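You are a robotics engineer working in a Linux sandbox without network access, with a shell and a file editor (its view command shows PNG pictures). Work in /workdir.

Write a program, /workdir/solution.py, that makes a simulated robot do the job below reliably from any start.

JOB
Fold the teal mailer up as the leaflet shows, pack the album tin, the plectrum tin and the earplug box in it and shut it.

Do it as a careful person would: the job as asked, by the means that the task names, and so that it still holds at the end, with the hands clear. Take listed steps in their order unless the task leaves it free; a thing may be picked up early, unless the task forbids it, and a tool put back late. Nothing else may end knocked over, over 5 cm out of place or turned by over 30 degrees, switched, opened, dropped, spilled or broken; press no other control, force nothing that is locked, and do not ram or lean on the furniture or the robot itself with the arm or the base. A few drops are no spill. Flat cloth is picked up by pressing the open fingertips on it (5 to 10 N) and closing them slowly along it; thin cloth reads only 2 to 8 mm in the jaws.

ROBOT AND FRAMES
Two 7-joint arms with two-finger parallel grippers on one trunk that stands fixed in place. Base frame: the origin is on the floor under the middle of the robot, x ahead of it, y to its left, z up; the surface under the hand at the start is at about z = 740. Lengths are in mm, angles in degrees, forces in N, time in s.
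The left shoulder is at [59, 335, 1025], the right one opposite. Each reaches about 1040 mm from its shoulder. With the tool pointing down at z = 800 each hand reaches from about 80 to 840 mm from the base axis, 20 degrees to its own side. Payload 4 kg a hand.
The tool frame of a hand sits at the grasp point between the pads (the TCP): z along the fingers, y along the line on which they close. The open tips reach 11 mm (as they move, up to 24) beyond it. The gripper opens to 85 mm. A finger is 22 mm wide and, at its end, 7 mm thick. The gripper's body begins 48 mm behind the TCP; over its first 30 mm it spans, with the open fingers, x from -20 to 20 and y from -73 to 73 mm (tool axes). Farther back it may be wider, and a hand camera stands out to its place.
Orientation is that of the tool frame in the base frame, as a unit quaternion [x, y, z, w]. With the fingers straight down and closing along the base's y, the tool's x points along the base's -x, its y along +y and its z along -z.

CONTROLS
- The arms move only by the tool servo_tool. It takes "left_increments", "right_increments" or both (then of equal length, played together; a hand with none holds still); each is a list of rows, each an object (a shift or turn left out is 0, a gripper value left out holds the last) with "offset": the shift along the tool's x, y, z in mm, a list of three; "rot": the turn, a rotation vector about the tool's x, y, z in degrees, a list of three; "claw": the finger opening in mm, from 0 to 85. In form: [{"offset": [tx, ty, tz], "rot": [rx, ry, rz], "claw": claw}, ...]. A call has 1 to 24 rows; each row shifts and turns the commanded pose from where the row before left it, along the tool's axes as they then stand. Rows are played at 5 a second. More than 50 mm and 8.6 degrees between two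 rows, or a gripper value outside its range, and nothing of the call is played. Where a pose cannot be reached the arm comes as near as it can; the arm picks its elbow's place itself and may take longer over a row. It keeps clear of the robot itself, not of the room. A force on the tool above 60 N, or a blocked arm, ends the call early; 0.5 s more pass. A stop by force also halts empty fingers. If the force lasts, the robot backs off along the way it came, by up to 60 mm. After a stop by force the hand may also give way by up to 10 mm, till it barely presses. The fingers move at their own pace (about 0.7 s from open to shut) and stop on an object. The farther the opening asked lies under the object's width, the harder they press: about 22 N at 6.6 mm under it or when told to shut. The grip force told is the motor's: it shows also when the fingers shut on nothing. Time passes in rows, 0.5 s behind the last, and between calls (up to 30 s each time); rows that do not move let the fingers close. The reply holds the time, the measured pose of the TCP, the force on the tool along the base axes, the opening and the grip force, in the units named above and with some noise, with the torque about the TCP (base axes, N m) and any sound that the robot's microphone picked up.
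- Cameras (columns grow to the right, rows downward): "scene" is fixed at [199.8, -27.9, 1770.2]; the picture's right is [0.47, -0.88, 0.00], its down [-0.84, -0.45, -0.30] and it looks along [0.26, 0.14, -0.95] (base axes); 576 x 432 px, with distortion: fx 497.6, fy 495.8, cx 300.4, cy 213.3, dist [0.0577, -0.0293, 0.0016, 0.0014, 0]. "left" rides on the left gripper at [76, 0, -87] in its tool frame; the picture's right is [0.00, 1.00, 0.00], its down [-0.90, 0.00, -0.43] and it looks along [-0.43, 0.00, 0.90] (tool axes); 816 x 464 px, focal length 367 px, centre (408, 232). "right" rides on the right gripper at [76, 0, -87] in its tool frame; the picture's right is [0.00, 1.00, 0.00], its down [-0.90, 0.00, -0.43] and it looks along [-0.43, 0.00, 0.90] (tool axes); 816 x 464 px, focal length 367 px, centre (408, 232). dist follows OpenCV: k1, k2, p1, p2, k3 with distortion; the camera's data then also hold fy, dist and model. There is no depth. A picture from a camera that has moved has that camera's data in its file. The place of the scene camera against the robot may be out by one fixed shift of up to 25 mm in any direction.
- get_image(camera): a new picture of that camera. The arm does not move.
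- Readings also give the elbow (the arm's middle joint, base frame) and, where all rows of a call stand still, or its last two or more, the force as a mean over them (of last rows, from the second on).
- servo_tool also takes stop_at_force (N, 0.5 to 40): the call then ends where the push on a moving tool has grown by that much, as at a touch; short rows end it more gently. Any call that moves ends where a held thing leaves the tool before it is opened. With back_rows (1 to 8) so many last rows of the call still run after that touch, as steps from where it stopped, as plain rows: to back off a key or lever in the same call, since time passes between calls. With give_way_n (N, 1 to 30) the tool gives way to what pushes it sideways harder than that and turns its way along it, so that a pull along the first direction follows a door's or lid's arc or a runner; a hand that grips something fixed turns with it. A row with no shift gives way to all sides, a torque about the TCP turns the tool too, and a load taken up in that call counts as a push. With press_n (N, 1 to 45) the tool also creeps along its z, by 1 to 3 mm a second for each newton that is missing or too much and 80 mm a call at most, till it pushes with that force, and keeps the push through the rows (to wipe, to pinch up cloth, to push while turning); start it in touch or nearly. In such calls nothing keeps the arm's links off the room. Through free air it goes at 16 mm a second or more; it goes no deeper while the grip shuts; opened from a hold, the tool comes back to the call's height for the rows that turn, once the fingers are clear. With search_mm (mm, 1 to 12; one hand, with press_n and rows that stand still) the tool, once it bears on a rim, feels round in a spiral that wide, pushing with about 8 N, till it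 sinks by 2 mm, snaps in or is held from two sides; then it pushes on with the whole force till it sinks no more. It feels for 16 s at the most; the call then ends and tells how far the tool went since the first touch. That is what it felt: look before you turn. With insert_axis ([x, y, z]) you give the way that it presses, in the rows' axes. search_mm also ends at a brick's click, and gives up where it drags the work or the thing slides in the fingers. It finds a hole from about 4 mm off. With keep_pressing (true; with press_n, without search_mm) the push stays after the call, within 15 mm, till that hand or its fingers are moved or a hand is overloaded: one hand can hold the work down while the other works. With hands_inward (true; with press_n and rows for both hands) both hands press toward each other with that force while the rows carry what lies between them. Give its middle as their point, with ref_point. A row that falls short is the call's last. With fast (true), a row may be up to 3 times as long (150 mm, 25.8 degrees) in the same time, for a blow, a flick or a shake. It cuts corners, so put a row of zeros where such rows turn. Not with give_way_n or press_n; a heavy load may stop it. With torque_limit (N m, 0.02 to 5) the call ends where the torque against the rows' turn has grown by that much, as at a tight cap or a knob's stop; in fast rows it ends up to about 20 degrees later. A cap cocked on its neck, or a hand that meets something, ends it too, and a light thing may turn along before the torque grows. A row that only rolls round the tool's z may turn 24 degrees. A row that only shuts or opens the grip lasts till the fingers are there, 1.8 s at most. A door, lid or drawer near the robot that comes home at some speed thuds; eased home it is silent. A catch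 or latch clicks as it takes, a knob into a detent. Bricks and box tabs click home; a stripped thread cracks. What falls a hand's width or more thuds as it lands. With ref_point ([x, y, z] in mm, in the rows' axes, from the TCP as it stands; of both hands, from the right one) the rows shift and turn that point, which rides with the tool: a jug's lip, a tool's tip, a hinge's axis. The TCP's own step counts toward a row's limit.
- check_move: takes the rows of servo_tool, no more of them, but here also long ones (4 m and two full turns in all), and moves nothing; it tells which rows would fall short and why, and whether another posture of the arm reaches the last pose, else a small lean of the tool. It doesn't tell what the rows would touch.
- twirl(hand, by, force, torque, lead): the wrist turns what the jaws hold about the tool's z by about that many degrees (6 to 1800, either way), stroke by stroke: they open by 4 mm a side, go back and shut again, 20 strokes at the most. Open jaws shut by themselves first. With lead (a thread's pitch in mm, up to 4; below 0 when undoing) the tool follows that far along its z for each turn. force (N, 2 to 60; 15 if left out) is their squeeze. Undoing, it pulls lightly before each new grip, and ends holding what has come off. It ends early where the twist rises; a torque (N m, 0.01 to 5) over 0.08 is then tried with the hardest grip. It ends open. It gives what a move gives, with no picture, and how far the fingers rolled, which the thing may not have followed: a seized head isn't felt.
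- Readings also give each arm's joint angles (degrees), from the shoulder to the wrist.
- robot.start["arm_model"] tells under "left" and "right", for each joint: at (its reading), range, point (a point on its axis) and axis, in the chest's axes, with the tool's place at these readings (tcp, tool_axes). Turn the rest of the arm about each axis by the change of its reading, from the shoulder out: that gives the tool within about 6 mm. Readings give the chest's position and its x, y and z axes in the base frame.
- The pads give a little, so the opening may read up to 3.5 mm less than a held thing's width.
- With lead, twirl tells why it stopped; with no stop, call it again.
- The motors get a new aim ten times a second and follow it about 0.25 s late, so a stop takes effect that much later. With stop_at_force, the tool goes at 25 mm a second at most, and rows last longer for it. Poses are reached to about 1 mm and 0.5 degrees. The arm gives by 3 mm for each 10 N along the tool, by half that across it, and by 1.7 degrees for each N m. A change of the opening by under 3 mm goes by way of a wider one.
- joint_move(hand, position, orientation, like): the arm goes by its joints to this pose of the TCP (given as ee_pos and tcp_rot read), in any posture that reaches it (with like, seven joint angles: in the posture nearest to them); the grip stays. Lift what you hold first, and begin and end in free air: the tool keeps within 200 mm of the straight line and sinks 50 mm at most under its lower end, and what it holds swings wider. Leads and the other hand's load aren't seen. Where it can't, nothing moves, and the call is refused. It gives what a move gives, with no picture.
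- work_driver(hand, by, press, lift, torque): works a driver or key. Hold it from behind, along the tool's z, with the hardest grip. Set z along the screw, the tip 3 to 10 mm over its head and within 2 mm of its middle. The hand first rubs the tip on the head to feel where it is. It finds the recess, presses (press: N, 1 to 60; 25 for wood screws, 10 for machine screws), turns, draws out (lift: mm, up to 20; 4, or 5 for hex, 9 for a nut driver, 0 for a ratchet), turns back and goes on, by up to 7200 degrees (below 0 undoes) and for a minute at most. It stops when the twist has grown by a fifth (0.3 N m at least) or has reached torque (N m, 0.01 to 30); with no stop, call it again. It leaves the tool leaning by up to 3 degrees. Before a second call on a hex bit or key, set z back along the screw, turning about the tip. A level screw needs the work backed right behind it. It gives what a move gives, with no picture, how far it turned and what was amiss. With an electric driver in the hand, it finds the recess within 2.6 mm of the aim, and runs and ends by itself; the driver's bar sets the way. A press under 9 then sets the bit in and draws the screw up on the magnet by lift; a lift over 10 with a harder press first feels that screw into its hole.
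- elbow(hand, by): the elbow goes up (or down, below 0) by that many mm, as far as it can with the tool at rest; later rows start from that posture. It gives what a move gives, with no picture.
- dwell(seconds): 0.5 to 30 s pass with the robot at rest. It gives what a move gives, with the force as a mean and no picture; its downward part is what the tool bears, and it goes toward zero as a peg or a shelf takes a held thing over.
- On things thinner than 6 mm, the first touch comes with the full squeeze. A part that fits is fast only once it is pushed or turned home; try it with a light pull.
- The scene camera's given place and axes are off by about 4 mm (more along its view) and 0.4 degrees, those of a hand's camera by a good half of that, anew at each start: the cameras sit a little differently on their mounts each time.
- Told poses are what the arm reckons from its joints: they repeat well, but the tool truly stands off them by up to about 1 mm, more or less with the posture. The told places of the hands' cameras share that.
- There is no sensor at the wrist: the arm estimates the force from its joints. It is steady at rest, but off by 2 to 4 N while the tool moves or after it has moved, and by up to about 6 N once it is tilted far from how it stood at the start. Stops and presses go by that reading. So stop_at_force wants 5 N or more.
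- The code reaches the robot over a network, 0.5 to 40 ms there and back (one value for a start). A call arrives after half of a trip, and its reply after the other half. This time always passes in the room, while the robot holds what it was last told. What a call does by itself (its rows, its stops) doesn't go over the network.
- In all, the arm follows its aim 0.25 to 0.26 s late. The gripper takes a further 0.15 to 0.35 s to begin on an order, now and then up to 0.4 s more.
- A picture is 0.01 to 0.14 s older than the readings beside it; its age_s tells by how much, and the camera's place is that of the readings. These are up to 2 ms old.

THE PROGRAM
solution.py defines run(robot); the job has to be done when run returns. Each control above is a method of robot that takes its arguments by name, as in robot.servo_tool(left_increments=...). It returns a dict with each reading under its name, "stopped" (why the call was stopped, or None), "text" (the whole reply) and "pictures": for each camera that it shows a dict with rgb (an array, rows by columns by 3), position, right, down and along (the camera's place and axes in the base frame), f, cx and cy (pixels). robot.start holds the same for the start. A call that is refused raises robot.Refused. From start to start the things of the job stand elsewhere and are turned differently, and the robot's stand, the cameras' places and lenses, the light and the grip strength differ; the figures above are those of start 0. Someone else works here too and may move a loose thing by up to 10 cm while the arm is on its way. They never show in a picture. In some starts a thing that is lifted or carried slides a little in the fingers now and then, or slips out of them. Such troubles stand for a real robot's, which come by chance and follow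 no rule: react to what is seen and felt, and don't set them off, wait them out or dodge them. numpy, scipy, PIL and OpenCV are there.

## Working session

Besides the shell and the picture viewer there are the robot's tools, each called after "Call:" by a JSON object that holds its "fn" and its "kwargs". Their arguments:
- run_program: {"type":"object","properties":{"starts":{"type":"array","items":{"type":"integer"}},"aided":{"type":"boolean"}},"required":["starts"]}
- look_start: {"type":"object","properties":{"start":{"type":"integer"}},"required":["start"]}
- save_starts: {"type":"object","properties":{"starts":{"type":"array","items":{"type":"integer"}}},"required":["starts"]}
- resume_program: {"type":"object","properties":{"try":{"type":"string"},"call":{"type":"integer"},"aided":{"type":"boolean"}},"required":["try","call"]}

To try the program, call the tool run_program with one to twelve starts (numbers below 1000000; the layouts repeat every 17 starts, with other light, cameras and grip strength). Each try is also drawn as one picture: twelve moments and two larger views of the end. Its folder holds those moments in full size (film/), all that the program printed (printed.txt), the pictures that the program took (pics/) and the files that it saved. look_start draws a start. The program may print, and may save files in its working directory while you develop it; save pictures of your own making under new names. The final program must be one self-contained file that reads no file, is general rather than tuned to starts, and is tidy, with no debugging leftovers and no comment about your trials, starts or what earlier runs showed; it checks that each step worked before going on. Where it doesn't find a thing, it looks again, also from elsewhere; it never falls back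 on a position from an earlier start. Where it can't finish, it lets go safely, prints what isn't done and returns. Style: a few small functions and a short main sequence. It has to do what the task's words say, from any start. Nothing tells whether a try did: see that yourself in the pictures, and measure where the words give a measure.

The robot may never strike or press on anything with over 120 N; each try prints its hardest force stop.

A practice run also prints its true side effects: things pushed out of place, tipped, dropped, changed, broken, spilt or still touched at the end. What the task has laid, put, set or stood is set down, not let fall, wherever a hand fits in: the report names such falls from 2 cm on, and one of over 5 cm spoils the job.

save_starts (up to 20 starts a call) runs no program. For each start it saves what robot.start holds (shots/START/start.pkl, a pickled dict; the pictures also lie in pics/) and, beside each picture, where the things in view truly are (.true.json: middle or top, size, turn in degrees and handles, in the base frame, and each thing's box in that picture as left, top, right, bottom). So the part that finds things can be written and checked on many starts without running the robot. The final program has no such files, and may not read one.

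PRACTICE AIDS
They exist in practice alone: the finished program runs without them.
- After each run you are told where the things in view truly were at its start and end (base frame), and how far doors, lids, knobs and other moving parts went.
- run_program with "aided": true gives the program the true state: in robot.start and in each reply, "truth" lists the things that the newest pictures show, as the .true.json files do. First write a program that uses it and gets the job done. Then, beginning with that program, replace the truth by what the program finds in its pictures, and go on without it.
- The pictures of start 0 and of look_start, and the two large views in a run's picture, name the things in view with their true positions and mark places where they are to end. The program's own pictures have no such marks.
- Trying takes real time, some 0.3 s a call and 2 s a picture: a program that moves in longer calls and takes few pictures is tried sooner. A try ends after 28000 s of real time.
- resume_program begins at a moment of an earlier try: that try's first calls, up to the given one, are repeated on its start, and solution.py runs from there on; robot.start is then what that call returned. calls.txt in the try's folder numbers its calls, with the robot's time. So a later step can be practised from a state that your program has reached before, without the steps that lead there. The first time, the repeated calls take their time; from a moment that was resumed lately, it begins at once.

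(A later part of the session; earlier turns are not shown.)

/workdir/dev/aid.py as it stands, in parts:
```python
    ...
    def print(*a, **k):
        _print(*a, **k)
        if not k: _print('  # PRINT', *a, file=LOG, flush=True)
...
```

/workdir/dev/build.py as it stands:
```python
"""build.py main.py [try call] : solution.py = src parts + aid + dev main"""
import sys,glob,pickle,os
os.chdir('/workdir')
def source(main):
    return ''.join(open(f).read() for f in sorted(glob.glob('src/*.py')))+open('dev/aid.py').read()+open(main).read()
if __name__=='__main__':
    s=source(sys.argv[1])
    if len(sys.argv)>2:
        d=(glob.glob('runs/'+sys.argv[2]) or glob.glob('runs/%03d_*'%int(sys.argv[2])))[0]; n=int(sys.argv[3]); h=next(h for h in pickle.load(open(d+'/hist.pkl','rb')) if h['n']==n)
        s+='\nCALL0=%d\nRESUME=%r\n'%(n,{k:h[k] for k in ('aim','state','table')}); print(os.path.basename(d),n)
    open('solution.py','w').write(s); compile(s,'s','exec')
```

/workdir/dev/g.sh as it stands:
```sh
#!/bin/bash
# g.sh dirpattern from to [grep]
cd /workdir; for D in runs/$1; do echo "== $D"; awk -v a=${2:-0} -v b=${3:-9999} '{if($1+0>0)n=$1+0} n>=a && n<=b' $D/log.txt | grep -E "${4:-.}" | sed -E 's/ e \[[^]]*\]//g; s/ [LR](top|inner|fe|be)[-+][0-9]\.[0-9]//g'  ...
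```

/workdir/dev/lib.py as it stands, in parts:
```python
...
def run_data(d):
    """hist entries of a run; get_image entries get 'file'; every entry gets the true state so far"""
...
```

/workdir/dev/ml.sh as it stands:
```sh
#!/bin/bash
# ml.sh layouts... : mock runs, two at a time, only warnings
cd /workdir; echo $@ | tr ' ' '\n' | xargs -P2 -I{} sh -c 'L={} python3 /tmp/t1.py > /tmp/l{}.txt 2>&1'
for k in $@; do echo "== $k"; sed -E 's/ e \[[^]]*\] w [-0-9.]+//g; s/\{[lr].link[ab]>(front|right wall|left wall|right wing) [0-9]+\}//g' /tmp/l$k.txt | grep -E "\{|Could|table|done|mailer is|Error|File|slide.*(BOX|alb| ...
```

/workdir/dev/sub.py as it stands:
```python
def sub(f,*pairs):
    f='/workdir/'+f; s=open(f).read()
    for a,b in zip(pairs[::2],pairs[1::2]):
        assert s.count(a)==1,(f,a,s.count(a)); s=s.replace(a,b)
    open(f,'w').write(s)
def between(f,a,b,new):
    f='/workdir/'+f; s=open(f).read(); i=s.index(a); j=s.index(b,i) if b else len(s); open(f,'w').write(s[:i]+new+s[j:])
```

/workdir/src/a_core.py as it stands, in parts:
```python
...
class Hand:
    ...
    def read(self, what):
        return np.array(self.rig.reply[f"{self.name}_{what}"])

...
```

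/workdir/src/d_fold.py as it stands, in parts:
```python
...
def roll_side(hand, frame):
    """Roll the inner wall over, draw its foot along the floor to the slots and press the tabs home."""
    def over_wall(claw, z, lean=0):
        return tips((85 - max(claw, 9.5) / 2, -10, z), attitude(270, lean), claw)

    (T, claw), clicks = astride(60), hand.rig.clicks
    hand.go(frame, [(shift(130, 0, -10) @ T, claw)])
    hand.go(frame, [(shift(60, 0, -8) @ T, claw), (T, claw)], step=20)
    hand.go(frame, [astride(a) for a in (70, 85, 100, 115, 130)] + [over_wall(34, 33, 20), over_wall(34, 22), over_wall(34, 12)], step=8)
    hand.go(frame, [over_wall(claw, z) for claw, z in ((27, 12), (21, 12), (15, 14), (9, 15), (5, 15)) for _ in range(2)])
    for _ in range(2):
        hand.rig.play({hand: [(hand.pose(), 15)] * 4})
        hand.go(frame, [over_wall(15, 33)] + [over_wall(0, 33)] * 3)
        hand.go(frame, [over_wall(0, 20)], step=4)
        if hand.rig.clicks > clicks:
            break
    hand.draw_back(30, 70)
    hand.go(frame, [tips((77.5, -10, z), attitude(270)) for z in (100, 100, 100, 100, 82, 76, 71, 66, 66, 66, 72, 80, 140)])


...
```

```bash
cd /workdir && cat > dev/tops.py <<'E'
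exec(open('/workdir/dev/lib.py').read())
for d in sorted(glob.glob('runs/'+sys.argv[1])):
    H=run_data(d[5:])
    for s in ('right','left'):
        o=[];last=None
        for h in H:
            t=h['true']
            if t.get(s+' inner',0)>80 and t.get(s+' wall',0)>88:
                a=t[s+' top']
                if last is None or abs(a-last)>.9: o.append('%d %s %.0f'%(h['n'],h['where'][0][:6],a)); last=a
        print(d[14:],s[0],*o,sep='|')
E
python3 dev/tops.py '046_*'; W=250 dev/g.sh "046_start108" 0 400 roll_side | cut -c1-150 | head -24
```

```text
100|r|127 roll_s 71|128 roll_s 78|129 roll_s 80|132 roll_s 84|249 crease 85|274 pin_ri 90|276 look 91
100|l|168 roll_s 71|169 roll_s 79|170 roll_s 80|173 roll_s 84
101|r|128 roll_s 72|129 roll_s 78|131 roll_s 79|133 roll_s 80|136 roll_s 86|270 crease 87
101|l|179 roll_s 71|180 roll_s 79|181 roll_s 80|184 roll_s 84
102|r|128 roll_s 74|130 roll_s 75|131 roll_s 76|134 roll_s 78|137 roll_s 82|256 hold_s 83
102|l|180 roll_s 71|181 roll_s 79|182 roll_s 80|185 roll_s 88
103|r|127 roll_s 70|128 roll_s 77|130 roll_s 78|132 roll_s 79|135 roll_s 83|259 crease 84|284 pin_ri 88|286 look 89
103|l|178 roll_s 72|179 roll_s 80|180 roll_s 81|183 roll_s 86
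104|r|116 roll_s 72|117 roll_s 79|118 roll_s 81|121 roll_s 88|158 roll_s 88|286 pin_ri 90|293 shut_l 91
104|l|157 roll_s 71|158 roll_s 79|159 roll_s 81|162 roll_s 90
105|r|127 roll_s 70|128 roll_s 78|129 roll_s 80|132 roll_s 86|256 fold_w 87
105|l|168 roll_s 70|169 roll_s 79|170 roll_s 81|173 roll_s 89
106|r|127 roll_s 71|128 roll_s 76|129 roll_s 77|130 roll_s 78|132 roll_s 80|135 roll_s 81|180 roll_s 82|284 pin_ri 90|289 shut_l 91
106|l|178 roll_s 71|179 roll_s 79|180 roll_s 81|183 roll_s 87
107|r|186 roll_s 71|187 roll_s 76|188 roll_s 78|191 roll_s 79|194 roll_s 81|323 hold_s 82
107|l|237 roll_s 71|238 roll_s 79|239 roll_s 81|242 roll_s 88
108|r|148 roll_s 70|149 roll_s 77|150 roll_s 79|151 roll_s 80|153 roll_s 82|200 draw_b 83
108|l|196 roll_s 70|197 roll_s 79|198 roll_s 80|201 roll_s 83
109|r
109|l
27|r|145 roll_s 70|146 roll_s 77|147 roll_s 79|148 roll_s 81|150 roll_s 84|193 roll_s 85|328 pin_ri 87|330 look 88|360 shut_l 89
27|l|193 roll_s 71|194 roll_s 79|195 roll_s 81|198 roll_s 90
28|r|127 roll_s 72|128 roll_s 79|129 roll_s 80|132 roll_s 88|180 roll_s 89|303 shut_l 90
28|l|175 roll_s 70|176 roll_s 79|177 roll_s 80|180 roll_s 93
== runs/046_start108
145 312s roll_side R [202.4 -9.6 56.5] w 50.4 F [1.3 -0.0 0.0] Rwall=47
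146 314s roll_side R [72.8 -10.9 66.9] w 50.7 F [2.6 -0.6 -0.7] Rtop=58 Rwall=88 Rbe=89
147 318s roll_side R [67.6 -10.4 14.1] w 34.8 F [0.5 -1.5 1.1] Rinner=62 Rwall=90 Rtop=94
148 320s roll_side R [79.3 -11.3 15.0] w 9.1 F [-0.6 -0.8 -2.7] Rinner=110 Rtop=70
149 322s roll_side R [79.5 -11.8 16.0] w 14.8 F [-1.4 -1.5 -1.1] Rinner=102 Rtop=77
150 323s roll_side R [79.1 -10.2 33.5] w 9.7 F [-2.1 -1.5 -2.2] Rtop=79
151 324s roll_side R [79.0 -10.2 32.9] w 9.7 F [2.3 -8.9 22.1] Rinner=100 !heard: click, click
153 330s roll_side R [76.9 -9.5 141.3] w 0.0 F [-1.1 -0.8 -2.0] Rtop=82 Rinner=98
193 424s roll_side L [-204.3 -10.2 56.8] w 50.4 F [0.7 -0.6 -2.0] Lwall=47
194 426s roll_side L [-74.5 -9.3 66.9] w 50.7 F [-1.2 -0.6 -3.0] Ltop=59 Lwall=87 Lfe=89 Lbe=89
195 429s roll_side L [-69.8 -8.9 13.1] w 34.8 F [-1.3 0.5 1.6] Linner=60 Lwall=89 Ltop=98
196 432s roll_side L [-80.3 -9.7 15.2] w 9.1 F [-0.1 0.0 -0.4] BOX [483.0 3.8 -89.2 0.0] Linner=110 Ltop=70
197 433s roll_side L [-80.4 -9.7 16.5] w 14.8 F [-1.2 -0.4 -0.9] Linner=100 Ltop=79
198 435s roll_side L [-80.6 -9.2 33.7] w 9.7 F [-2.4 0.0 -1.6] !heard: click, click
199 436s roll_side L [-80.3 -9.1 33.4] w 9.7 F [-6.0 -5.3 23.5]
201 442s roll_side L [-77.3 -9.3 141.3] w 0.0 F [-0.7 0.3 -1.0] Ltop=83
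```

```bash
cd /workdir && python3 - <<'E'
exec(open('dev/sub.py').read())
sub('src/d_fold.py','(100, 100, 100, 100, 82, 76, 71, 66, 66, 66, 72, 80, 140)','(100, 100, 100, 100, 82, 76, 71, 66, 62, 62, 62, 66, 72, 80, 140)')
E
python3 dev/build.py dev/m0.py; dev/ml.sh 7 | tail -5
```

```text
165 384s pick L [-402.3 -139.9 8.2] {!lim left j4 139}
166 385s pick L [-402.3 -139.2 3.5] {!lim left j4 139}
167 387s pick L [-402.3 -139.2 73.4] alb [360.0 410.0 77.8] {!lim left j4 137}
203 468s crease_flap L [-37.5 34.5 172.6] back=78 lid=11 flap=96 {!lim left j7 168}
The mailer is folded, packed and shut.
```

Call:
{"fn": "run_program", "kwargs": {"starts": [109,110,111,112,113,114,115,116,117,118,124,126], "aided": true}}

```text
start 109: the program ran to its end; ended at 687 s after 301 calls; force stops 0; side effects: none; picture: runs/047_start109/film.png
truly, at the start (base frame, mm): teal mailer middle [434.0, -39.0, 741.0], turned 46.0 degrees; album tin middle [406.0, 269.0, 748.0], turned -169.0 degrees; teal mailer inside top [431.0, -36.0, 743.0], turned 46.0 degrees; plectrum tin middle [475.0, 370.0, 748.0], turned 67.0 degrees; earplug box middle [523.0, -269.0, 748.0], turned -65.0 degrees; teal mailer front wall middle [499.0, -100.0, 741.0], turned to 0.0 degrees (shut 90.0, open 0.0); teal mailer left front ear middle [426.0, -175.0, 741.0], turned to -0.0 degrees (shut 90.0, open 0.0); teal mailer right front ear middle [570.0, -24.0, 741.0], turned to -0.0 degrees (shut 90.0, open 0.0); teal mailer left outer wall middle [352.0, -125.0, 741.0], turned to -0.0 degrees (shut 90.0, open 0.0); leaflet middle [792.0, -137.0, 873.0], turned -107.0 degrees; teal mailer right outer wall middle [516.0, 47.0, 741.0], turned to -0.0 degrees (shut 90.0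, open 0.0); teal mailer left wall top middle [325.0, -153.0, 741.0], turned to 0.0 degrees (shut 90.0, open 0.0); teal mailer right lid wing middle [374.0, 154.0, 741.0], turned to 0.0 degrees (shut 90.0, open 0.0); teal mailer right back ear middle [442.0, 97.0, 741.0], turned to 0.0 degrees (shut 90.0, open 0.0); teal mailer right wall top middle [543.0, 75.0, 741.0], turned to 0.0 degrees (shut 90.0, open 0.0); teal mailer left inner wall middle [299.0, -181.0, 741.0], turned to 0.0 degrees (shut 90.0, open 0.0)
truly, at the end (base frame, mm): teal mailer middle [482.0, -2.0, 741.0], turned -91.0 degrees; album tin middle [483.0, -5.0, 751.0], turned 179.0 degrees; plectrum tin middle [486.0, -5.0, 767.0], turned -1.0 degrees; earplug box middle [489.0, -5.0, 783.0], turned -1.0 degrees; teal mailer right wall top middle [481.0, -82.0, 812.0], turned to 91.8 degrees (shut 90.0, open 0.0); teal mailer right outer wall middle [481.0, -85.0, 777.0], turned to 89.6 degrees (shut 90.0, open 0.0); teal mailer right inner wall middle [481.0, -78.0, 777.0], turned to 87.7 degrees (shut 90.0, open 0.0); teal mailer right front ear middle [448.0, -81.0, 777.0], turned to 89.4 degrees (shut 90.0, open 0.0); teal mailer right lid wing middle [485.0, -73.0, 784.0], turned to 91.9 degrees (shut 90.0, open 0.0); teal mailer left wall top middle [484.0, 78.0, 812.0], turned to 92.5 degrees (shut 90.0, open 0.0); teal mailer left lid wing middle [487.0, 68.0, 784.0], turned to 94.2 degrees (shut 90.0, open 0.0); teal mailer left outer wall middle [484.0, 82.0, 777.0], turned to 89.6 degrees (shut 90.0, open 0.0); teal mailer left inner wall middle [483.0, 74.0, 777.0], turned to 87.0 degrees (shut 90.0, open 0.0); teal mailer left front ear middle [451.0, 79.0, 777.0], turned to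 89.5 degrees (shut 90.0, open 0.0); teal mailer lid middle [485.0, -2.0, 810.0], turned to 93.1 degrees (shut 90.0, open 0.0); key switch middle [437.0, -495.0, 754.0], turned -90.0 degrees
truly, parts that move: teal mailer front wall turns from 90 (shut) to 0 (open) degrees: 0 at the start, 0 to 153.1 on the way, 85.9 at the end; teal mailer left front ear turns from 90 (shut) to 0 (open) degrees: -0 at the start, -44.5 to 151.2 on the way, 89.5 at the end; teal mailer right front ear turns from 90 (shut) to 0 (open) degrees: -0 at the start, -44.5 to 144.7 on the way, 89.4 at the end; teal mailer left outer wall turns from 90 (shut) to 0 (open) degrees: -0 at the start, -0.4 to 90.3 on the way, 89.6 at the end; teal mailer right outer wall turns from 90 (shut) to 0 (open) degrees: -0 at the start, -0.7 to 90.3 on the way, 89.6 at the end; teal mailer left wall top turns from 90 (shut) to 0 (open) degrees: 0 at the start, -0.9 to 99.2 on the way, 92.5 at the end; teal mailer right lid wing turns from 90 (shut) to 0 (open) degrees: 0 at the start, -1.6 to 158.8 on the way, 91.9 at the end; teal mailer right back ear turns from 90 (shut) to 0 (open) degrees: 0 at the start, -41.2 to 151.4 on the way, 90 at the end
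The mailer is folded, packed and shut.

start 110: the program ran to its end; ended at 766 s after 348 calls; force stops 0; side effects: none; picture: runs/047_start110/film.png
truly, at the start (base frame, mm): teal mailer middle [582.0, -85.0, 741.0], turned -123.0 degrees; album tin middle [542.0, 204.0, 748.0], turned 69.0 degrees; teal mailer inside top [586.0, -87.0, 743.0], turned -123.0 degrees; plectrum tin middle [664.0, 210.0, 748.0], turned 39.0 degrees; earplug box middle [548.0, -362.0, 748.0], turned 49.0 degrees; teal mailer right inner wall middle [476.0, -250.0, 741.0], turned to 0.0 degrees (shut 90.0, open 0.0); teal mailer right wall top middle [497.0, -218.0, 741.0], turned to 0.0 degrees (shut 90.0, open 0.0); teal mailer right outer wall middle [518.0, -185.0, 741.0], turned to -0.0 degrees (shut 90.0, open 0.0); teal mailer right back ear middle [600.0, -220.0, 741.0], turned to 0.0 degrees (shut 90.0, open 0.0); teal mailer right front ear middle [452.0, -125.0, 741.0], turned to -0.0 degrees (shut 90.0, open 0.0); teal mailer right lid wing middle [678.0, -264.0, 741.0], turned to 0.0 degrees (shut 90.0, open 0.0); teal mailer back wall middle [658.0, -134.0, 741.0], turned to -0.0 degrees (shut 90.0, open 0.0); teal mailer front wall middle [507.0, -37.0, 741.0], turned to 0.0 degrees (shut 90.0, open 0.0); teal mailer left front ear middle [565.0, 50.0, 741.0], turned to -0.0 degrees (shut 90.0, open 0.0); teal mailer lid middle [731.0, -181.0, 741.0], turned to -0.0 degrees (shut 90.0, open 0.0); key switch middle [537.0, -545.0, 754.0], turned -90.0 degrees
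truly, at the end (base frame, mm): teal mailer middle [527.0, 64.0, 741.0], turned -90.0 degrees; album tin middle [529.0, 66.0, 751.0], turned -1.0 degrees; earplug box middle [530.0, 65.0, 783.0], turned -179.0 degrees; teal mailer right wall top middle [526.0, -16.0, 812.0], turned to 91.0 degrees (shut 90.0, open 0.0); teal mailer right outer wall middle [526.0, -19.0, 777.0], turned to 89.6 degrees (shut 90.0, open 0.0); teal mailer right inner wall middle [526.0, -12.0, 777.0], turned to 88.4 degrees (shut 90.0, open 0.0); teal mailer left wall top middle [527.0, 144.0, 812.0], turned to 92.0 degrees (shut 90.0, open 0.0); teal mailer right front ear middle [496.0, -16.0, 775.0], turned to 89.5 degrees (shut 90.0, open 0.0); teal mailer right lid wing middle [529.0, -6.0, 784.0], turned to 93.5 degrees (shut 90.0, open 0.0); teal mailer left lid wing middle [530.0, 135.0, 784.0], turned to 92.7 degrees (shut 90.0, open 0.0); teal mailer left outer wall middle [527.0, 148.0, 777.0], turned to 89.6 degrees (shut 90.0, open 0.0); teal mailer left inner wall middle [527.0, 141.0, 777.0], turned to 87.4 degrees (shut 90.0, open 0.0); teal mailer lid middle [528.0, 64.0, 810.0], turned to 92.6 degrees (shut 90.0, open 0.0); teal mailer back wall middle [581.0, 64.0, 777.0], turned to 89.9 degrees (shut 90.0, open 0.0); teal mailer tuck flap middle [476.0, 65.0, 776.0], turned to 87.0 degrees (shut 90.0, open 0.0); teal mailer front wall middle [473.0, 65.0, 777.0], turned to 90.4 degrees (shut 90.0, open 0.0)
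truly, parts that move: teal mailer right inner wall turns from 90 (shut) to 0 (open) degrees: 0 at the start, 0 to 107.8 on the way, 88.4 at the end; teal mailer right wall top turns from 90 (shut) to 0 (open) degrees: 0 at the start, -0.1 to 94.5 on the way, 91 at the end; teal mailer right outer wall turns from 90 (shut) to 0 (open) degrees: -0 at the start, -0.4 to 90.4 on the way, 89.6 at the end; teal mailer right back ear turns from 90 (shut) to 0 (open) degrees: 0 at the start, -28.2 to 151.5 on the way, 89.5 at the end; teal mailer right front ear turns from 90 (shut) to 0 (open) degrees: -0 at the start, -28 to 146.2 on the way, 89.5 at the end; teal mailer right lid wing turns from 90 (shut) to 0 (open) degrees: 0 at the start, -1.9 to 160.9 on the way, 93.5 at the end; teal mailer back wall turns from 90 (shut) to 0 (open) degrees: -0 at the start, -0 to 90.1 on the way, 89.9 at the end; teal mailer front wall turns from 90 (shut) to 0 (open) degrees: 0 at the start, -0.1 to 148.8 on the way, 90.4 at the end
Could not pack the earplug box: the earplug box did not get into the mailer.
The mailer is folded, packed and shut.

start 111: the program ran to its end; ended at 700 s after 319 calls; force stops 0; side effects: none; picture: runs/047_start111/film.png
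truly, at the start (base frame, mm): teal mailer middle [462.0, -98.0, 741.0], turned -19.0 degrees; album tin middle [393.0, 206.0, 748.0], turned 103.0 degrees; teal mailer inside top [464.0, -95.0, 743.0], turned -19.0 degrees; plectrum tin middle [335.0, 76.0, 748.0], turned -109.0 degrees; earplug box middle [350.0, -295.0, 748.0], turned 144.0 degrees; teal mailer left lid wing middle [426.0, 101.0, 741.0], turned to 0.0 degrees (shut 90.0, open 0.0); teal mailer lid middle [519.0, 70.0, 741.0], turned to -0.0 degrees (shut 90.0, open 0.0); teal mailer left back ear middle [392.0, 18.0, 741.0], turned to 0.0 degrees (shut 90.0, open 0.0); teal mailer right front ear middle [533.0, -215.0, 741.0], turned to -0.0 degrees (shut 90.0, open 0.0); teal mailer tuck flap middle [546.0, 149.0, 741.0], turned to -0.0 degrees (shut 90.0, open 0.0); teal mailer front wall middle [434.0, -183.0, 741.0], turned to 0.0 degrees (shut 90.0, open 0.0); teal mailer back wall middle [491.0, -13.0, 741.0], turned to -0.0 degrees (shut 90.0, open 0.0); teal mailer right outer wall middle [575.0, -136.0, 741.0], turned to -0.0 degrees (shut 90.0, open 0.0); teal mailer right lid wing middle [612.0, 38.0, 741.0], turned to 0.0 degrees (shut 90.0, open 0.0); teal mailer right wall top middle [612.0, -149.0, 741.0], turned to 0.0 degrees (shut 90.0, open 0.0); teal mailer left outer wall middle [350.0, -60.0, 741.0], turned to -0.0 degrees (shut 90.0, open 0.0)
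truly, at the end (base frame, mm): teal mailer middle [479.0, 6.0, 741.0], turned -92.0 degrees; album tin middle [479.0, 7.0, 751.0], turned -3.0 degrees; plectrum tin middle [480.0, 7.0, 767.0], turned 177.0 degrees; earplug box middle [486.0, 7.0, 783.0], turned 177.0 degrees; teal mailer right wall top middle [476.0, -74.0, 812.0], turned to 93.1 degrees (shut 90.0, open 0.0); teal mailer right outer wall middle [475.0, -77.0, 777.0], turned to 89.6 degrees (shut 90.0, open 0.0); teal mailer right inner wall middle [476.0, -70.0, 777.0], turned to 86.4 degrees (shut 90.0, open 0.0); teal mailer left wall top middle [483.0, 86.0, 812.0], turned to 92.9 degrees (shut 90.0, open 0.0); teal mailer right lid wing middle [479.0, -65.0, 784.0], turned to 93.0 degrees (shut 90.0, open 0.0); teal mailer right front ear middle [446.0, -73.0, 776.0], turned to 89.5 degrees (shut 90.0, open 0.0); teal mailer left lid wing middle [485.0, 76.0, 784.0], turned to 93.5 degrees (shut 90.0, open 0.0); teal mailer left outer wall middle [483.0, 89.0, 777.0], turned to 89.6 degrees (shut 90.0, open 0.0); teal mailer left inner wall middle [482.0, 82.0, 777.0], turned to 86.5 degrees (shut 90.0, open 0.0); teal mailer lid middle [480.0, 6.0, 810.0], turned to 92.0 degrees (shut 90.0, open 0.0); key switch middle [487.0, -495.0, 754.0], turned -90.0 degrees; key switch middle [437.0, -495.0, 754.0], turned -90.0 degrees
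truly, parts that move: teal mailer left lid wing turns from 90 (shut) to 0 (open) degrees: 0 at the start, 0 to 161.6 on the way, 93.5 at the end; teal mailer lid turns from 90 (shut) to 0 (open) degrees: -0 at the start, -54.4 to 92.1 on the way, 92 at the end; teal mailer left back ear turns from 90 (shut) to 0 (open) degrees: 0 at the start, -29.5 to 149.7 on the way, 89.5 at the end; teal mailer right front ear turns from 90 (shut) to 0 (open) degrees: -0 at the start, -36.8 to 145.4 on the way, 89.5 at the end; teal mailer tuck flap turns from 90 (shut) to 0 (open) degrees: -0 at the start, -0 to 109.4 on the way, 87.6 at the end; teal mailer front wall turns from 90 (shut) to 0 (open) degrees: 0 at the start, 0 to 151.1 on the way, 89.8 at the end; teal mailer back wall turns from 90 (shut) to 0 (open) degrees: -0 at the start, -0 to 90.5 on the way, 90.5 at the end; teal mailer right outer wall turns from 90 (shut) to 0 (open) degrees: -0 at the start, -0 to 90.4 on the way, 89.6 at the end
The mailer is folded, packed and shut.

start 112: the program ran to its end; ended at 697 s after 307 calls; force stops 0; side effects: none; picture: runs/047_start112/film.png
truly, at the start (base frame, mm): teal mailer middle [538.0, 18.0, 741.0], turned 97.0 degrees; album tin middle [347.0, 206.0, 748.0], turned -178.0 degrees; teal mailer inside top [534.0, 17.0, 743.0], turned 97.0 degrees; plectrum tin middle [685.0, 254.0, 748.0], turned -32.0 degrees; earplug box middle [366.0, -230.0, 748.0], turned 177.0 degrees; teal mailer right inner wall middle [514.0, 212.0, 741.0], turned to 0.0 degrees (shut 90.0, open 0.0); teal mailer left inner wall middle [563.0, -177.0, 741.0], turned to 0.0 degrees (shut 90.0, open 0.0); teal mailer left wall top middle [558.0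, -139.0, 741.0], turned to 0.0 degrees (shut 90.0, open 0.0); teal mailer right wall top middle [519.0, 174.0, 741.0], turned to 0.0 degrees (shut 90.0, open 0.0); teal mailer left outer wall middle [553.0, -100.0, 741.0], turned to -0.0 degrees (shut 90.0, open 0.0); teal mailer left back ear middle [464.0, -97.0, 741.0], turned to 0.0 degrees (shut 90.0, open 0.0); teal mailer right outer wall middle [523.0, 136.0, 741.0], turned to -0.0 degrees (shut 90.0, open 0.0); teal mailer right back ear middle [438.0, 110.0, 741.0], turned to 0.0 degrees (shut 90.0, open 0.0); teal mailer left lid wing middle [375.0, -102.0, 741.0], turned to 0.0 degrees (shut 90.0, open 0.0); teal mailer left front ear middle [639.0, -74.0, 741.0], turned to -0.0 degrees (shut 90.0, open 0.0); teal mailer right front ear middle [613.0, 132.0, 741.0], turned to -0.0 degrees (shut 90.0, open 0.0)
truly, at the end (base frame, mm): teal mailer middle [482.0, 4.0, 741.0], turned -90.0 degrees; album tin middle [484.0, 6.0, 751.0], turned 180.0 degrees; earplug box middle [485.0, 3.0, 783.0], turned -180.0 degrees; teal mailer right wall top middle [482.0, -76.0, 812.0], turned to 92.8 degrees (shut 90.0, open 0.0); teal mailer right outer wall middle [482.0, -80.0, 777.0], turned to 89.6 degrees (shut 90.0, open 0.0); teal mailer right front ear middle [452.0, -76.0, 776.0], turned to 89.5 degrees (shut 90.0, open 0.0); teal mailer right inner wall middle [482.0, -73.0, 777.0], turned to 86.7 degrees (shut 90.0, open 0.0); teal mailer left wall top middle [482.0, 84.0, 812.0], turned to 92.8 degrees (shut 90.0, open 0.0); teal mailer right lid wing middle [484.0, -67.0, 784.0], turned to 93.3 degrees (shut 90.0, open 0.0); teal mailer left lid wing middle [484.0, 75.0, 784.0], turned to 91.9 degrees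 (shut 90.0, open 0.0); teal mailer left outer wall middle [482.0, 87.0, 777.0], turned to 89.6 degrees (shut 90.0, open 0.0); teal mailer left inner wall middle [482.0, 80.0, 777.0], turned to 86.7 degrees (shut 90.0, open 0.0); teal mailer lid middle [482.0, 4.0, 810.0], turned to 91.4 degrees (shut 90.0, open 0.0); teal mailer back wall middle [535.0, 4.0, 777.0], turned to 91.1 degrees (shut 90.0, open 0.0); teal mailer tuck flap middle [431.0, 4.0, 776.0], turned to 88.2 degrees (shut 90.0, open 0.0); teal mailer front wall middle [428.0, 4.0, 777.0], turned to 89.2 degrees (shut 90.0, open 0.0)
truly, parts that move: teal mailer right inner wall turns from 90 (shut) to 0 (open) degrees: 0 at the start, 0 to 109.7 on the way, 86.7 at the end; teal mailer left inner wall turns from 90 (shut) to 0 (open) degrees: 0 at the start, 0 to 109.2 on the way, 86.7 at the end; teal mailer left wall top turns from 90 (shut) to 0 (open) degrees: 0 at the start, -0.9 to 99.1 on the way, 92.8 at the end; teal mailer right wall top turns from 90 (shut) to 0 (open) degrees: 0 at the start, 0 to 98.6 on the way, 92.8 at the end; teal mailer left outer wall turns from 90 (shut) to 0 (open) degrees: -0 at the start, -1.6 to 90.3 on the way, 89.6 at the end; teal mailer left back ear turns from 90 (shut) to 0 (open) degrees: 0 at the start, -31 to 151.2 on the way, 89.5 at the end; teal mailer right outer wall turns from 90 (shut) to 0 (open) degrees: -0 at the start, -0.8 to 90.3 on the way, 89.6 at the end; teal mailer right back ear turns from 90 (shut) to 0 (open) degrees: 0 at the start, -31 to 149.3 on the way, 89.5 at the end
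The mailer is folded, packed and shut.

start 113: the program ran to its end; ended at 690 s after 301 calls; force stops 0; side effects: none; picture: runs/047_start113/film.png
truly, at the start (base frame, mm): teal mailer middle [379.0, 177.0, 741.0], turned -118.0 degrees; album tin middle [390.0, 452.0, 748.0], turned -56.0 degrees; teal mailer inside top [382.0, 175.0, 743.0], turned -118.0 degrees; plectrum tin middle [652.0, 350.0, 748.0], turned 98.0 degrees; earplug box middle [446.0, -239.0, 748.0], turned 86.0 degrees; teal mailer right back ear middle [407.0, 44.0, 741.0], turned to 0.0 degrees (shut 90.0, open 0.0); teal mailer right wall top middle [304.0, 38.0, 741.0], turned to 0.0 degrees (shut 90.0, open 0.0); teal mailer right inner wall middle [285.0, 5.0, 741.0], turned to 0.0 degrees (shut 90.0, open 0.0); teal mailer right outer wall middle [322.0, 72.0, 741.0], turned to -0.0 degrees (shut 90.0, open 0.0); teal mailer right lid wing middle [488.0, 6.0, 741.0], turned to 0.0 degrees (shut 90.0, open 0.0); teal mailer back wall middle [458.0, 134.0, 741.0], turned to -0.0 degrees (shut 90.0, open 0.0); teal mailer right front ear middle [252.0, 128.0, 741.0], turned to -0.0 degrees (shut 90.0, open 0.0); teal mailer lid middle [535.0, 93.0, 741.0], turned to -0.0 degrees (shut 90.0, open 0.0); teal mailer left inner wall middle [472.0, 349.0, 741.0], turned to 0.0 degrees (shut 90.0, open 0.0); teal mailer left wall top middle [454.0, 316.0, 741.0], turned to 0.0 degrees (shut 90.0, open 0.0); teal mailer tuck flap middle [609.0, 52.0, 741.0], turned to -0.0 degrees (shut 90.0, open 0.0)
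truly, at the end (base frame, mm): teal mailer middle [491.0, 98.0, 741.0], turned -88.0 degrees; album tin middle [495.0, 96.0, 751.0], turned -178.0 degrees; earplug box middle [495.0, 96.0, 783.0], turned -179.0 degrees; teal mailer right wall top middle [493.0, 17.0, 813.0], turned to 89.6 degrees (shut 90.0, open 0.0); teal mailer right outer wall middle [493.0, 14.0, 777.0], turned to 89.6 degrees (shut 90.0, open 0.0); teal mailer right front ear middle [462.0, 17.0, 776.0], turned to 89.5 degrees (shut 90.0, open 0.0); teal mailer left wall top middle [488.0, 178.0, 812.0], turned to 92.5 degrees (shut 90.0, open 0.0); teal mailer right inner wall middle [493.0, 21.0, 778.0], turned to 89.8 degrees (shut 90.0, open 0.0); teal mailer right lid wing middle [495.0, 25.0, 784.0], turned to 89.5 degrees (shut 90.0, open 0.0); teal mailer left lid wing middle [491.0, 168.0, 784.0], turned to 93.2 degrees (shut 90.0, open 0.0); teal mailer left outer wall middle [488.0, 181.0, 777.0], turned to 89.6 degrees (shut 90.0, open 0.0); teal mailer left inner wall middle [488.0, 174.0, 777.0], turned to 86.9 degrees (shut 90.0, open 0.0); teal mailer lid middle [491.0, 98.0, 810.0], turned to 91.3 degrees (shut 90.0, open 0.0); key switch middle [487.0, -395.0, 754.0], turned -90.0 degrees; key switch middle [437.0, -395.0, 754.0], turned -90.0 degrees; teal mailer back wall middle [544.0, 99.0, 777.0], turned to 91.0 degrees (shut 90.0, open 0.0)
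truly, parts that move: teal mailer right back ear turns from 90 (shut) to 0 (open) degrees: 0 at the start, -32.2 to 153.6 on the way, 90.1 at the end; teal mailer right wall top turns from 90 (shut) to 0 (open) degrees: 0 at the start, 0 to 95 on the way, 89.6 at the end; teal mailer right inner wall turns from 90 (shut) to 0 (open) degrees: 0 at the start, 0 to 109.7 on the way, 89.8 at the end; teal mailer right outer wall turns from 90 (shut) to 0 (open) degrees: -0 at the start, -0 to 90.4 on the way, 89.6 at the end; teal mailer right lid wing turns from 90 (shut) to 0 (open) degrees: 0 at the start, -1.7 to 159.1 on the way, 89.5 at the end; teal mailer back wall turns from 90 (shut) to 0 (open) degrees: -0 at the start, -0 to 91.1 on the way, 91 at the end; teal mailer right front ear turns from 90 (shut) to 0 (open) degrees: -0 at the start, -28.4 to 142.4 on the way, 89.5 at the end; teal mailer lid turns from 90 (shut) to 0 (open) degrees: -0 at the start, -54.5 to 91.5 on the way, 91.3 at the end
The mailer is folded, packed and shut.

start 114: the program ran to its end; ended at 640 s after 280 calls; force stops 0; side effects: none; picture: runs/047_start114/film.png
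truly, at the start (base frame, mm): teal mailer middle [502.0, 85.0, 741.0], turned -129.0 degrees; album tin middle [459.0, 318.0, 748.0], turned 70.0 degrees; teal mailer inside top [505.0, 82.0, 743.0], turned -129.0 degrees; plectrum tin middle [696.0, 325.0, 748.0], turned -9.0 degrees; earplug box middle [663.0, -265.0, 748.0], turned 101.0 degrees; teal mailer right lid wing middle [577.0, -103.0, 741.0], turned to 0.0 degrees (shut 90.0, open 0.0); teal mailer left front ear middle [500.0, 221.0, 741.0], turned to -0.0 degrees (shut 90.0, open 0.0); teal mailer left inner wall middle [626.0, 236.0, 741.0], turned to 0.0 degrees (shut 90.0, open 0.0); teal mailer right back ear middle [505.0, -52.0, 741.0], turned to 0.0 degrees (shut 90.0, open 0.0); teal mailer left wall top middle [602.0, 207.0, 741.0], turned to 0.0 degrees (shut 90.0, open 0.0); teal mailer left outer wall middle [577.0, 177.0, 741.0], turned to -0.0 degrees (shut 90.0, open 0.0); teal mailer lid middle [640.0, -28.0, 741.0], turned to -0.0 degrees (shut 90.0, open 0.0); teal mailer right wall top middle [402.0, -38.0, 741.0], turned to 0.0 degrees (shut 90.0, open 0.0); teal mailer right outer wall middle [427.0, -8.0, 741.0], turned to -0.0 degrees (shut 90.0, open 0.0); teal mailer back wall middle [572.0, 28.0, 741.0], turned to -0.0 degrees (shut 90.0, open 0.0); teal mailer right inner wall middle [378.0, -67.0, 741.0], turned to 0.0 degrees (shut 90.0, open 0.0)
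truly, at the end (base frame, mm): teal mailer middle [481.0, 0.0, 741.0], turned -91.0 degrees; album tin middle [482.0, -1.0, 751.0], turned -1.0 degrees; earplug box middle [483.0, 0.0, 783.0], turned 179.0 degrees; teal mailer right wall top middle [480.0, -80.0, 812.0], turned to 93.0 degrees (shut 90.0, open 0.0); teal mailer right outer wall middle [480.0, -84.0, 777.0], turned to 89.6 degrees (shut 90.0, open 0.0); teal mailer left wall top middle [482.0, 80.0, 812.0], turned to 92.4 degrees (shut 90.0, open 0.0); teal mailer right front ear middle [448.0, -80.0, 777.0], turned to 89.5 degrees (shut 90.0, open 0.0); teal mailer right inner wall middle [480.0, -77.0, 777.0], turned to 86.4 degrees (shut 90.0, open 0.0); teal mailer right lid wing middle [484.0, -71.0, 784.0], turned to 93.1 degrees (shut 90.0, open 0.0); teal mailer left lid wing middle [485.0, 70.0, 784.0], turned to 94.1 degrees (shut 90.0, open 0.0); teal mailer left outer wall middle [482.0, 83.0, 777.0], turned to 89.6 degrees (shut 90.0, open 0.0); teal mailer left inner wall middle [482.0, 76.0, 777.0], turned to 87.0 degrees (shut 90.0, open 0.0); teal mailer left front ear middle [450.0, 80.0, 777.0], turned to 89.5 degrees (shut 90.0, open 0.0); teal mailer lid middle [483.0, 0.0, 810.0], turned to 92.5 degrees (shut 90.0, open 0.0); teal mailer back wall middle [535.0, -1.0, 777.0], turned to 90.0 degrees (shut 90.0, open 0.0); teal mailer tuck flap middle [431.0, 0.0, 776.0], turned to 86.9 degrees (shut 90.0, open 0.0)
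truly, parts that move: teal mailer right lid wing turns from 90 (shut) to 0 (open) degrees: 0 at the start, -2 to 160.3 on the way, 93.1 at the end; teal mailer left front ear turns from 90 (shut) to 0 (open) degrees: -0 at the start, -40.9 to 152 on the way, 89.5 at the end; teal mailer left inner wall turns from 90 (shut) to 0 (open) degrees: 0 at the start, 0 to 108.5 on the way, 87 at the end; teal mailer right back ear turns from 90 (shut) to 0 (open) degrees: 0 at the start, -35.1 to 152.4 on the way, 89.5 at the end; teal mailer left wall top turns from 90 (shut) to 0 (open) degrees: 0 at the start, -1 to 99.2 on the way, 92.4 at the end; teal mailer left outer wall turns from 90 (shut) to 0 (open) degrees: -0 at the start, -1.2 to 90.3 on the way, 89.6 at the end; teal mailer lid turns from 90 (shut) to 0 (open) degrees: -0 at the start, -55.8 to 92.6 on the way, 92.5 at the end; teal mailer right wall top turns from 90 (shut) to 0 (open) degrees: 0 at the start, -0.1 to 99.2 on the way, 93 at the end
The mailer is folded, packed and shut.

start 115: the program ran to its end; ended at 671 s after 300 calls; force stops 0; side effects: none; picture: runs/047_start115/film.png
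truly, at the start (base frame, mm): teal mailer middle [473.0, 48.0, 741.0], turned -88.0 degrees; album tin middle [436.0, 395.0, 748.0], turned 75.0 degrees; teal mailer inside top [477.0, 49.0, 743.0], turned -88.0 degrees; plectrum tin middle [600.0, 241.0, 748.0], turned -81.0 degrees; earplug box middle [405.0, -233.0, 748.0], turned -56.0 degrees; teal mailer right inner wall middle [479.0, -148.0, 741.0], turned to 0.0 degrees (shut 90.0, open 0.0); teal mailer right wall top middle [478.0, -109.0, 741.0], turned to 0.0 degrees (shut 90.0, open 0.0); teal mailer right outer wall middle [477.0, -70.0, 741.0], turned to -0.0 degrees (shut 90.0, open 0.0); teal mailer right back ear middle [564.0, -53.0, 741.0], turned to 0.0 degrees (shut 90.0, open 0.0); teal mailer right front ear middle [388.0, -58.0, 741.0], turned to -0.0 degrees (shut 90.0, open 0.0); teal mailer right lid wing middle [653.0, -45.0, 741.0], turned to 0.0 degrees (shut 90.0, open 0.0); teal mailer back wall middle [563.0, 51.0, 741.0], turned to -0.0 degrees (shut 90.0, open 0.0); teal mailer left inner wall middle [468.0, 244.0, 741.0], turned to 0.0 degrees (shut 90.0, open 0.0); teal mailer left wall top middle [469.0, 206.0, 741.0], turned to 0.0 degrees (shut 90.0, open 0.0); teal mailer front wall middle [384.0, 46.0, 741.0], turned to 0.0 degrees (shut 90.0, open 0.0); teal mailer lid middle [651.0, 53.0, 741.0], turned to -0.0 degrees (shut 90.0, open 0.0)
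truly, at the end (base frame, mm): teal mailer middle [485.0, 52.0, 741.0], turned -91.0 degrees; album tin middle [489.0, 51.0, 751.0], turned 0.0 degrees; earplug box middle [491.0, 51.0, 783.0], turned -2.0 degrees; teal mailer right wall top middle [484.0, -29.0, 812.0], turned to 92.8 degrees (shut 90.0, open 0.0); teal mailer right outer wall middle [484.0, -32.0, 777.0], turned to 89.6 degrees (shut 90.0, open 0.0); teal mailer right inner wall middle [484.0, -25.0, 777.0], turned to 86.6 degrees (shut 90.0, open 0.0); teal mailer left wall top middle [487.0, 132.0, 812.0], turned to 92.9 degrees (shut 90.0, open 0.0); teal mailer right front ear middle [454.0, -28.0, 776.0], turned to 89.5 degrees (shut 90.0, open 0.0); teal mailer right lid wing middle [486.0, -19.0, 784.0], turned to 92.9 degrees (shut 90.0, open 0.0); teal mailer left lid wing middle [488.0, 122.0, 784.0], turned to 93.3 degrees (shut 90.0, open 0.0); teal mailer left outer wall middle [487.0, 135.0, 777.0], turned to 89.6 degrees (shut 90.0, open 0.0); teal mailer left inner wall middle [487.0, 128.0, 777.0], turned to 86.5 degrees (shut 90.0, open 0.0); teal mailer lid middle [486.0, 52.0, 810.0], turned to 91.4 degrees (shut 90.0, open 0.0); key switch middle [487.0, -445.0, 754.0], turned -90.0 degrees; teal mailer back wall middle [539.0, 51.0, 777.0], turned to 91.1 degrees (shut 90.0, open 0.0); teal mailer tuck flap middle [434.0, 52.0, 776.0], turned to 88.2 degrees (shut 90.0, open 0.0)
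truly, parts that move: teal mailer right inner wall turns from 90 (shut) to 0 (open) degrees: 0 at the start, 0 to 108.2 on the way, 86.6 at the end; teal mailer right wall top turns from 90 (shut) to 0 (open) degrees: 0 at the start, -0.1 to 97.5 on the way, 92.8 at the end; teal mailer right outer wall turns from 90 (shut) to 0 (open) degrees: -0 at the start, -1 to 90.3 on the way, 89.6 at the end; teal mailer right back ear turns from 90 (shut) to 0 (open) degrees: 0 at the start, -33.1 to 153.2 on the way, 89.5 at the end; teal mailer right front ear turns from 90 (shut) to 0 (open) degrees: -0 at the start, -33.4 to 145.8 on the way, 89.5 at the end; teal mailer right lid wing turns from 90 (shut) to 0 (open) degrees: 0 at the start, -2.1 to 160.7 on the way, 92.9 at the end; teal mailer back wall turns from 90 (shut) to 0 (open) degrees: -0 at the start, -0 to 91.1 on the way, 91.1 at the end; teal mailer left inner wall turns from 90 (shut) to 0 (open) degrees: 0 at the start, 0 to 108.3 on the way, 86.5 at the end
The mailer is folded, packed and shut.

start 116: the program ran to its end; ended at 668 s after 291 calls; force stops 0; side effects: none; picture: runs/047_start116/film.png
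truly, at the start (base frame, mm): teal mailer middle [419.0, 101.0, 741.0], turned -69.0 degrees; album tin middle [312.0, 439.0, 748.0], turned -102.0 degrees; teal mailer inside top [422.0, 103.0, 743.0], turned -69.0 degrees; plectrum tin middle [548.0, 483.0, 748.0], turned -34.0 degrees; earplug box middle [374.0, -169.0, 748.0], turned -40.0 degrees; teal mailer right front ear middle [374.0, -27.0, 741.0], turned to -0.0 degrees (shut 90.0, open 0.0); teal mailer front wall middle [335.0, 70.0, 741.0], turned to 0.0 degrees (shut 90.0, open 0.0); teal mailer right outer wall middle [461.0, -10.0, 741.0], turned to -0.0 degrees (shut 90.0, open 0.0); teal mailer right wall top middle [475.0, -46.0, 741.0], turned to 0.0 degrees (shut 90.0, open 0.0); teal mailer right inner wall middle [489.0, -82.0, 741.0], turned to 0.0 degrees (shut 90.0, open 0.0); teal mailer right back ear middle [538.0, 36.0, 741.0], turned to 0.0 degrees (shut 90.0, open 0.0); teal mailer left front ear middle [299.0, 167.0, 741.0], turned to -0.0 degrees (shut 90.0, open 0.0); teal mailer back wall middle [502.0, 134.0, 741.0], turned to -0.0 degrees (shut 90.0, open 0.0); teal mailer left outer wall middle [376.0, 213.0, 741.0], turned to -0.0 degrees (shut 90.0, open 0.0); teal mailer left back ear middle [464.0, 230.0, 741.0], turned to 0.0 degrees (shut 90.0, open 0.0); teal mailer left wall top middle [362.0, 249.0, 741.0], turned to 0.0 degrees (shut 90.0, open 0.0)
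truly, at the end (base frame, mm): teal mailer middle [487.0, 97.0, 741.0], turned -91.0 degrees; album tin middle [490.0, 95.0, 751.0], turned 178.0 degrees; plectrum tin middle [490.0, 95.0, 767.0], turned 179.0 degrees; earplug box middle [490.0, 94.0, 783.0], turned -2.0 degrees; teal mailer right wall top middle [485.0, 16.0, 813.0], turned to 87.8 degrees (shut 90.0, open 0.0); teal mailer right outer wall middle [485.0, 13.0, 777.0], turned to 89.6 degrees (shut 90.0, open 0.0); teal mailer right inner wall middle [485.0, 20.0, 778.0], turned to 91.6 degrees (shut 90.0, open 0.0); teal mailer left wall top middle [488.0, 177.0, 812.0], turned to 92.6 degrees (shut 90.0, open 0.0); teal mailer right front ear middle [455.0, 17.0, 776.0], turned to 89.5 degrees (shut 90.0, open 0.0); teal mailer right lid wing middle [488.0, 25.0, 784.0], turned to 91.6 degrees (shut 90.0, open 0.0); teal mailer left lid wing middle [490.0, 167.0, 784.0], turned to 92.9 degrees (shut 90.0, open 0.0); teal mailer left outer wall middle [488.0, 180.0, 777.0], turned to 89.6 degrees (shut 90.0, open 0.0); teal mailer left inner wall middle [488.0, 173.0, 777.0], turned to 86.8 degrees (shut 90.0, open 0.0); teal mailer lid middle [487.0, 97.0, 810.0], turned to 91.8 degrees (shut 90.0, open 0.0); key switch middle [487.0, -395.0, 754.0], turned -90.0 degrees; key switch middle [437.0, -395.0, 754.0], turned -90.0 degrees
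truly, parts that move: teal mailer right front ear turns from 90 (shut) to 0 (open) degrees: -0 at the start, -39.8 to 142.6 on the way, 89.5 at the end; teal mailer front wall turns from 90 (shut) to 0 (open) degrees: 0 at the start, 0 to 151.9 on the way, 89.6 at the end; teal mailer right outer wall turns from 90 (shut) to 0 (open) degrees: -0 at the start, -0 to 90.4 on the way, 89.6 at the end; teal mailer right wall top turns from 90 (shut) to 0 (open) degrees: 0 at the start, 0 to 95.4 on the way, 87.8 at the end; teal mailer right inner wall turns from 90 (shut) to 0 (open) degrees: 0 at the start, 0 to 109.4 on the way, 91.6 at the end; teal mailer right back ear turns from 90 (shut) to 0 (open) degrees: 0 at the start, -28.5 to 152.7 on the way, 89.5 at the end; teal mailer left front ear turns from 90 (shut) to 0 (open) degrees: -0 at the start, -39.8 to 151.9 on the way, 89.5 at the end; teal mailer back wall turns from 90 (shut) to 0 (open) degrees: -0 at the start, -0 to 90.7 on the way, 90.7 at the end
The mailer is folded, packed and shut.

start 117: the program ran to its end; ended at 675 s after 300 calls; force stops 0; side effects: none; picture: runs/047_start117/film.png
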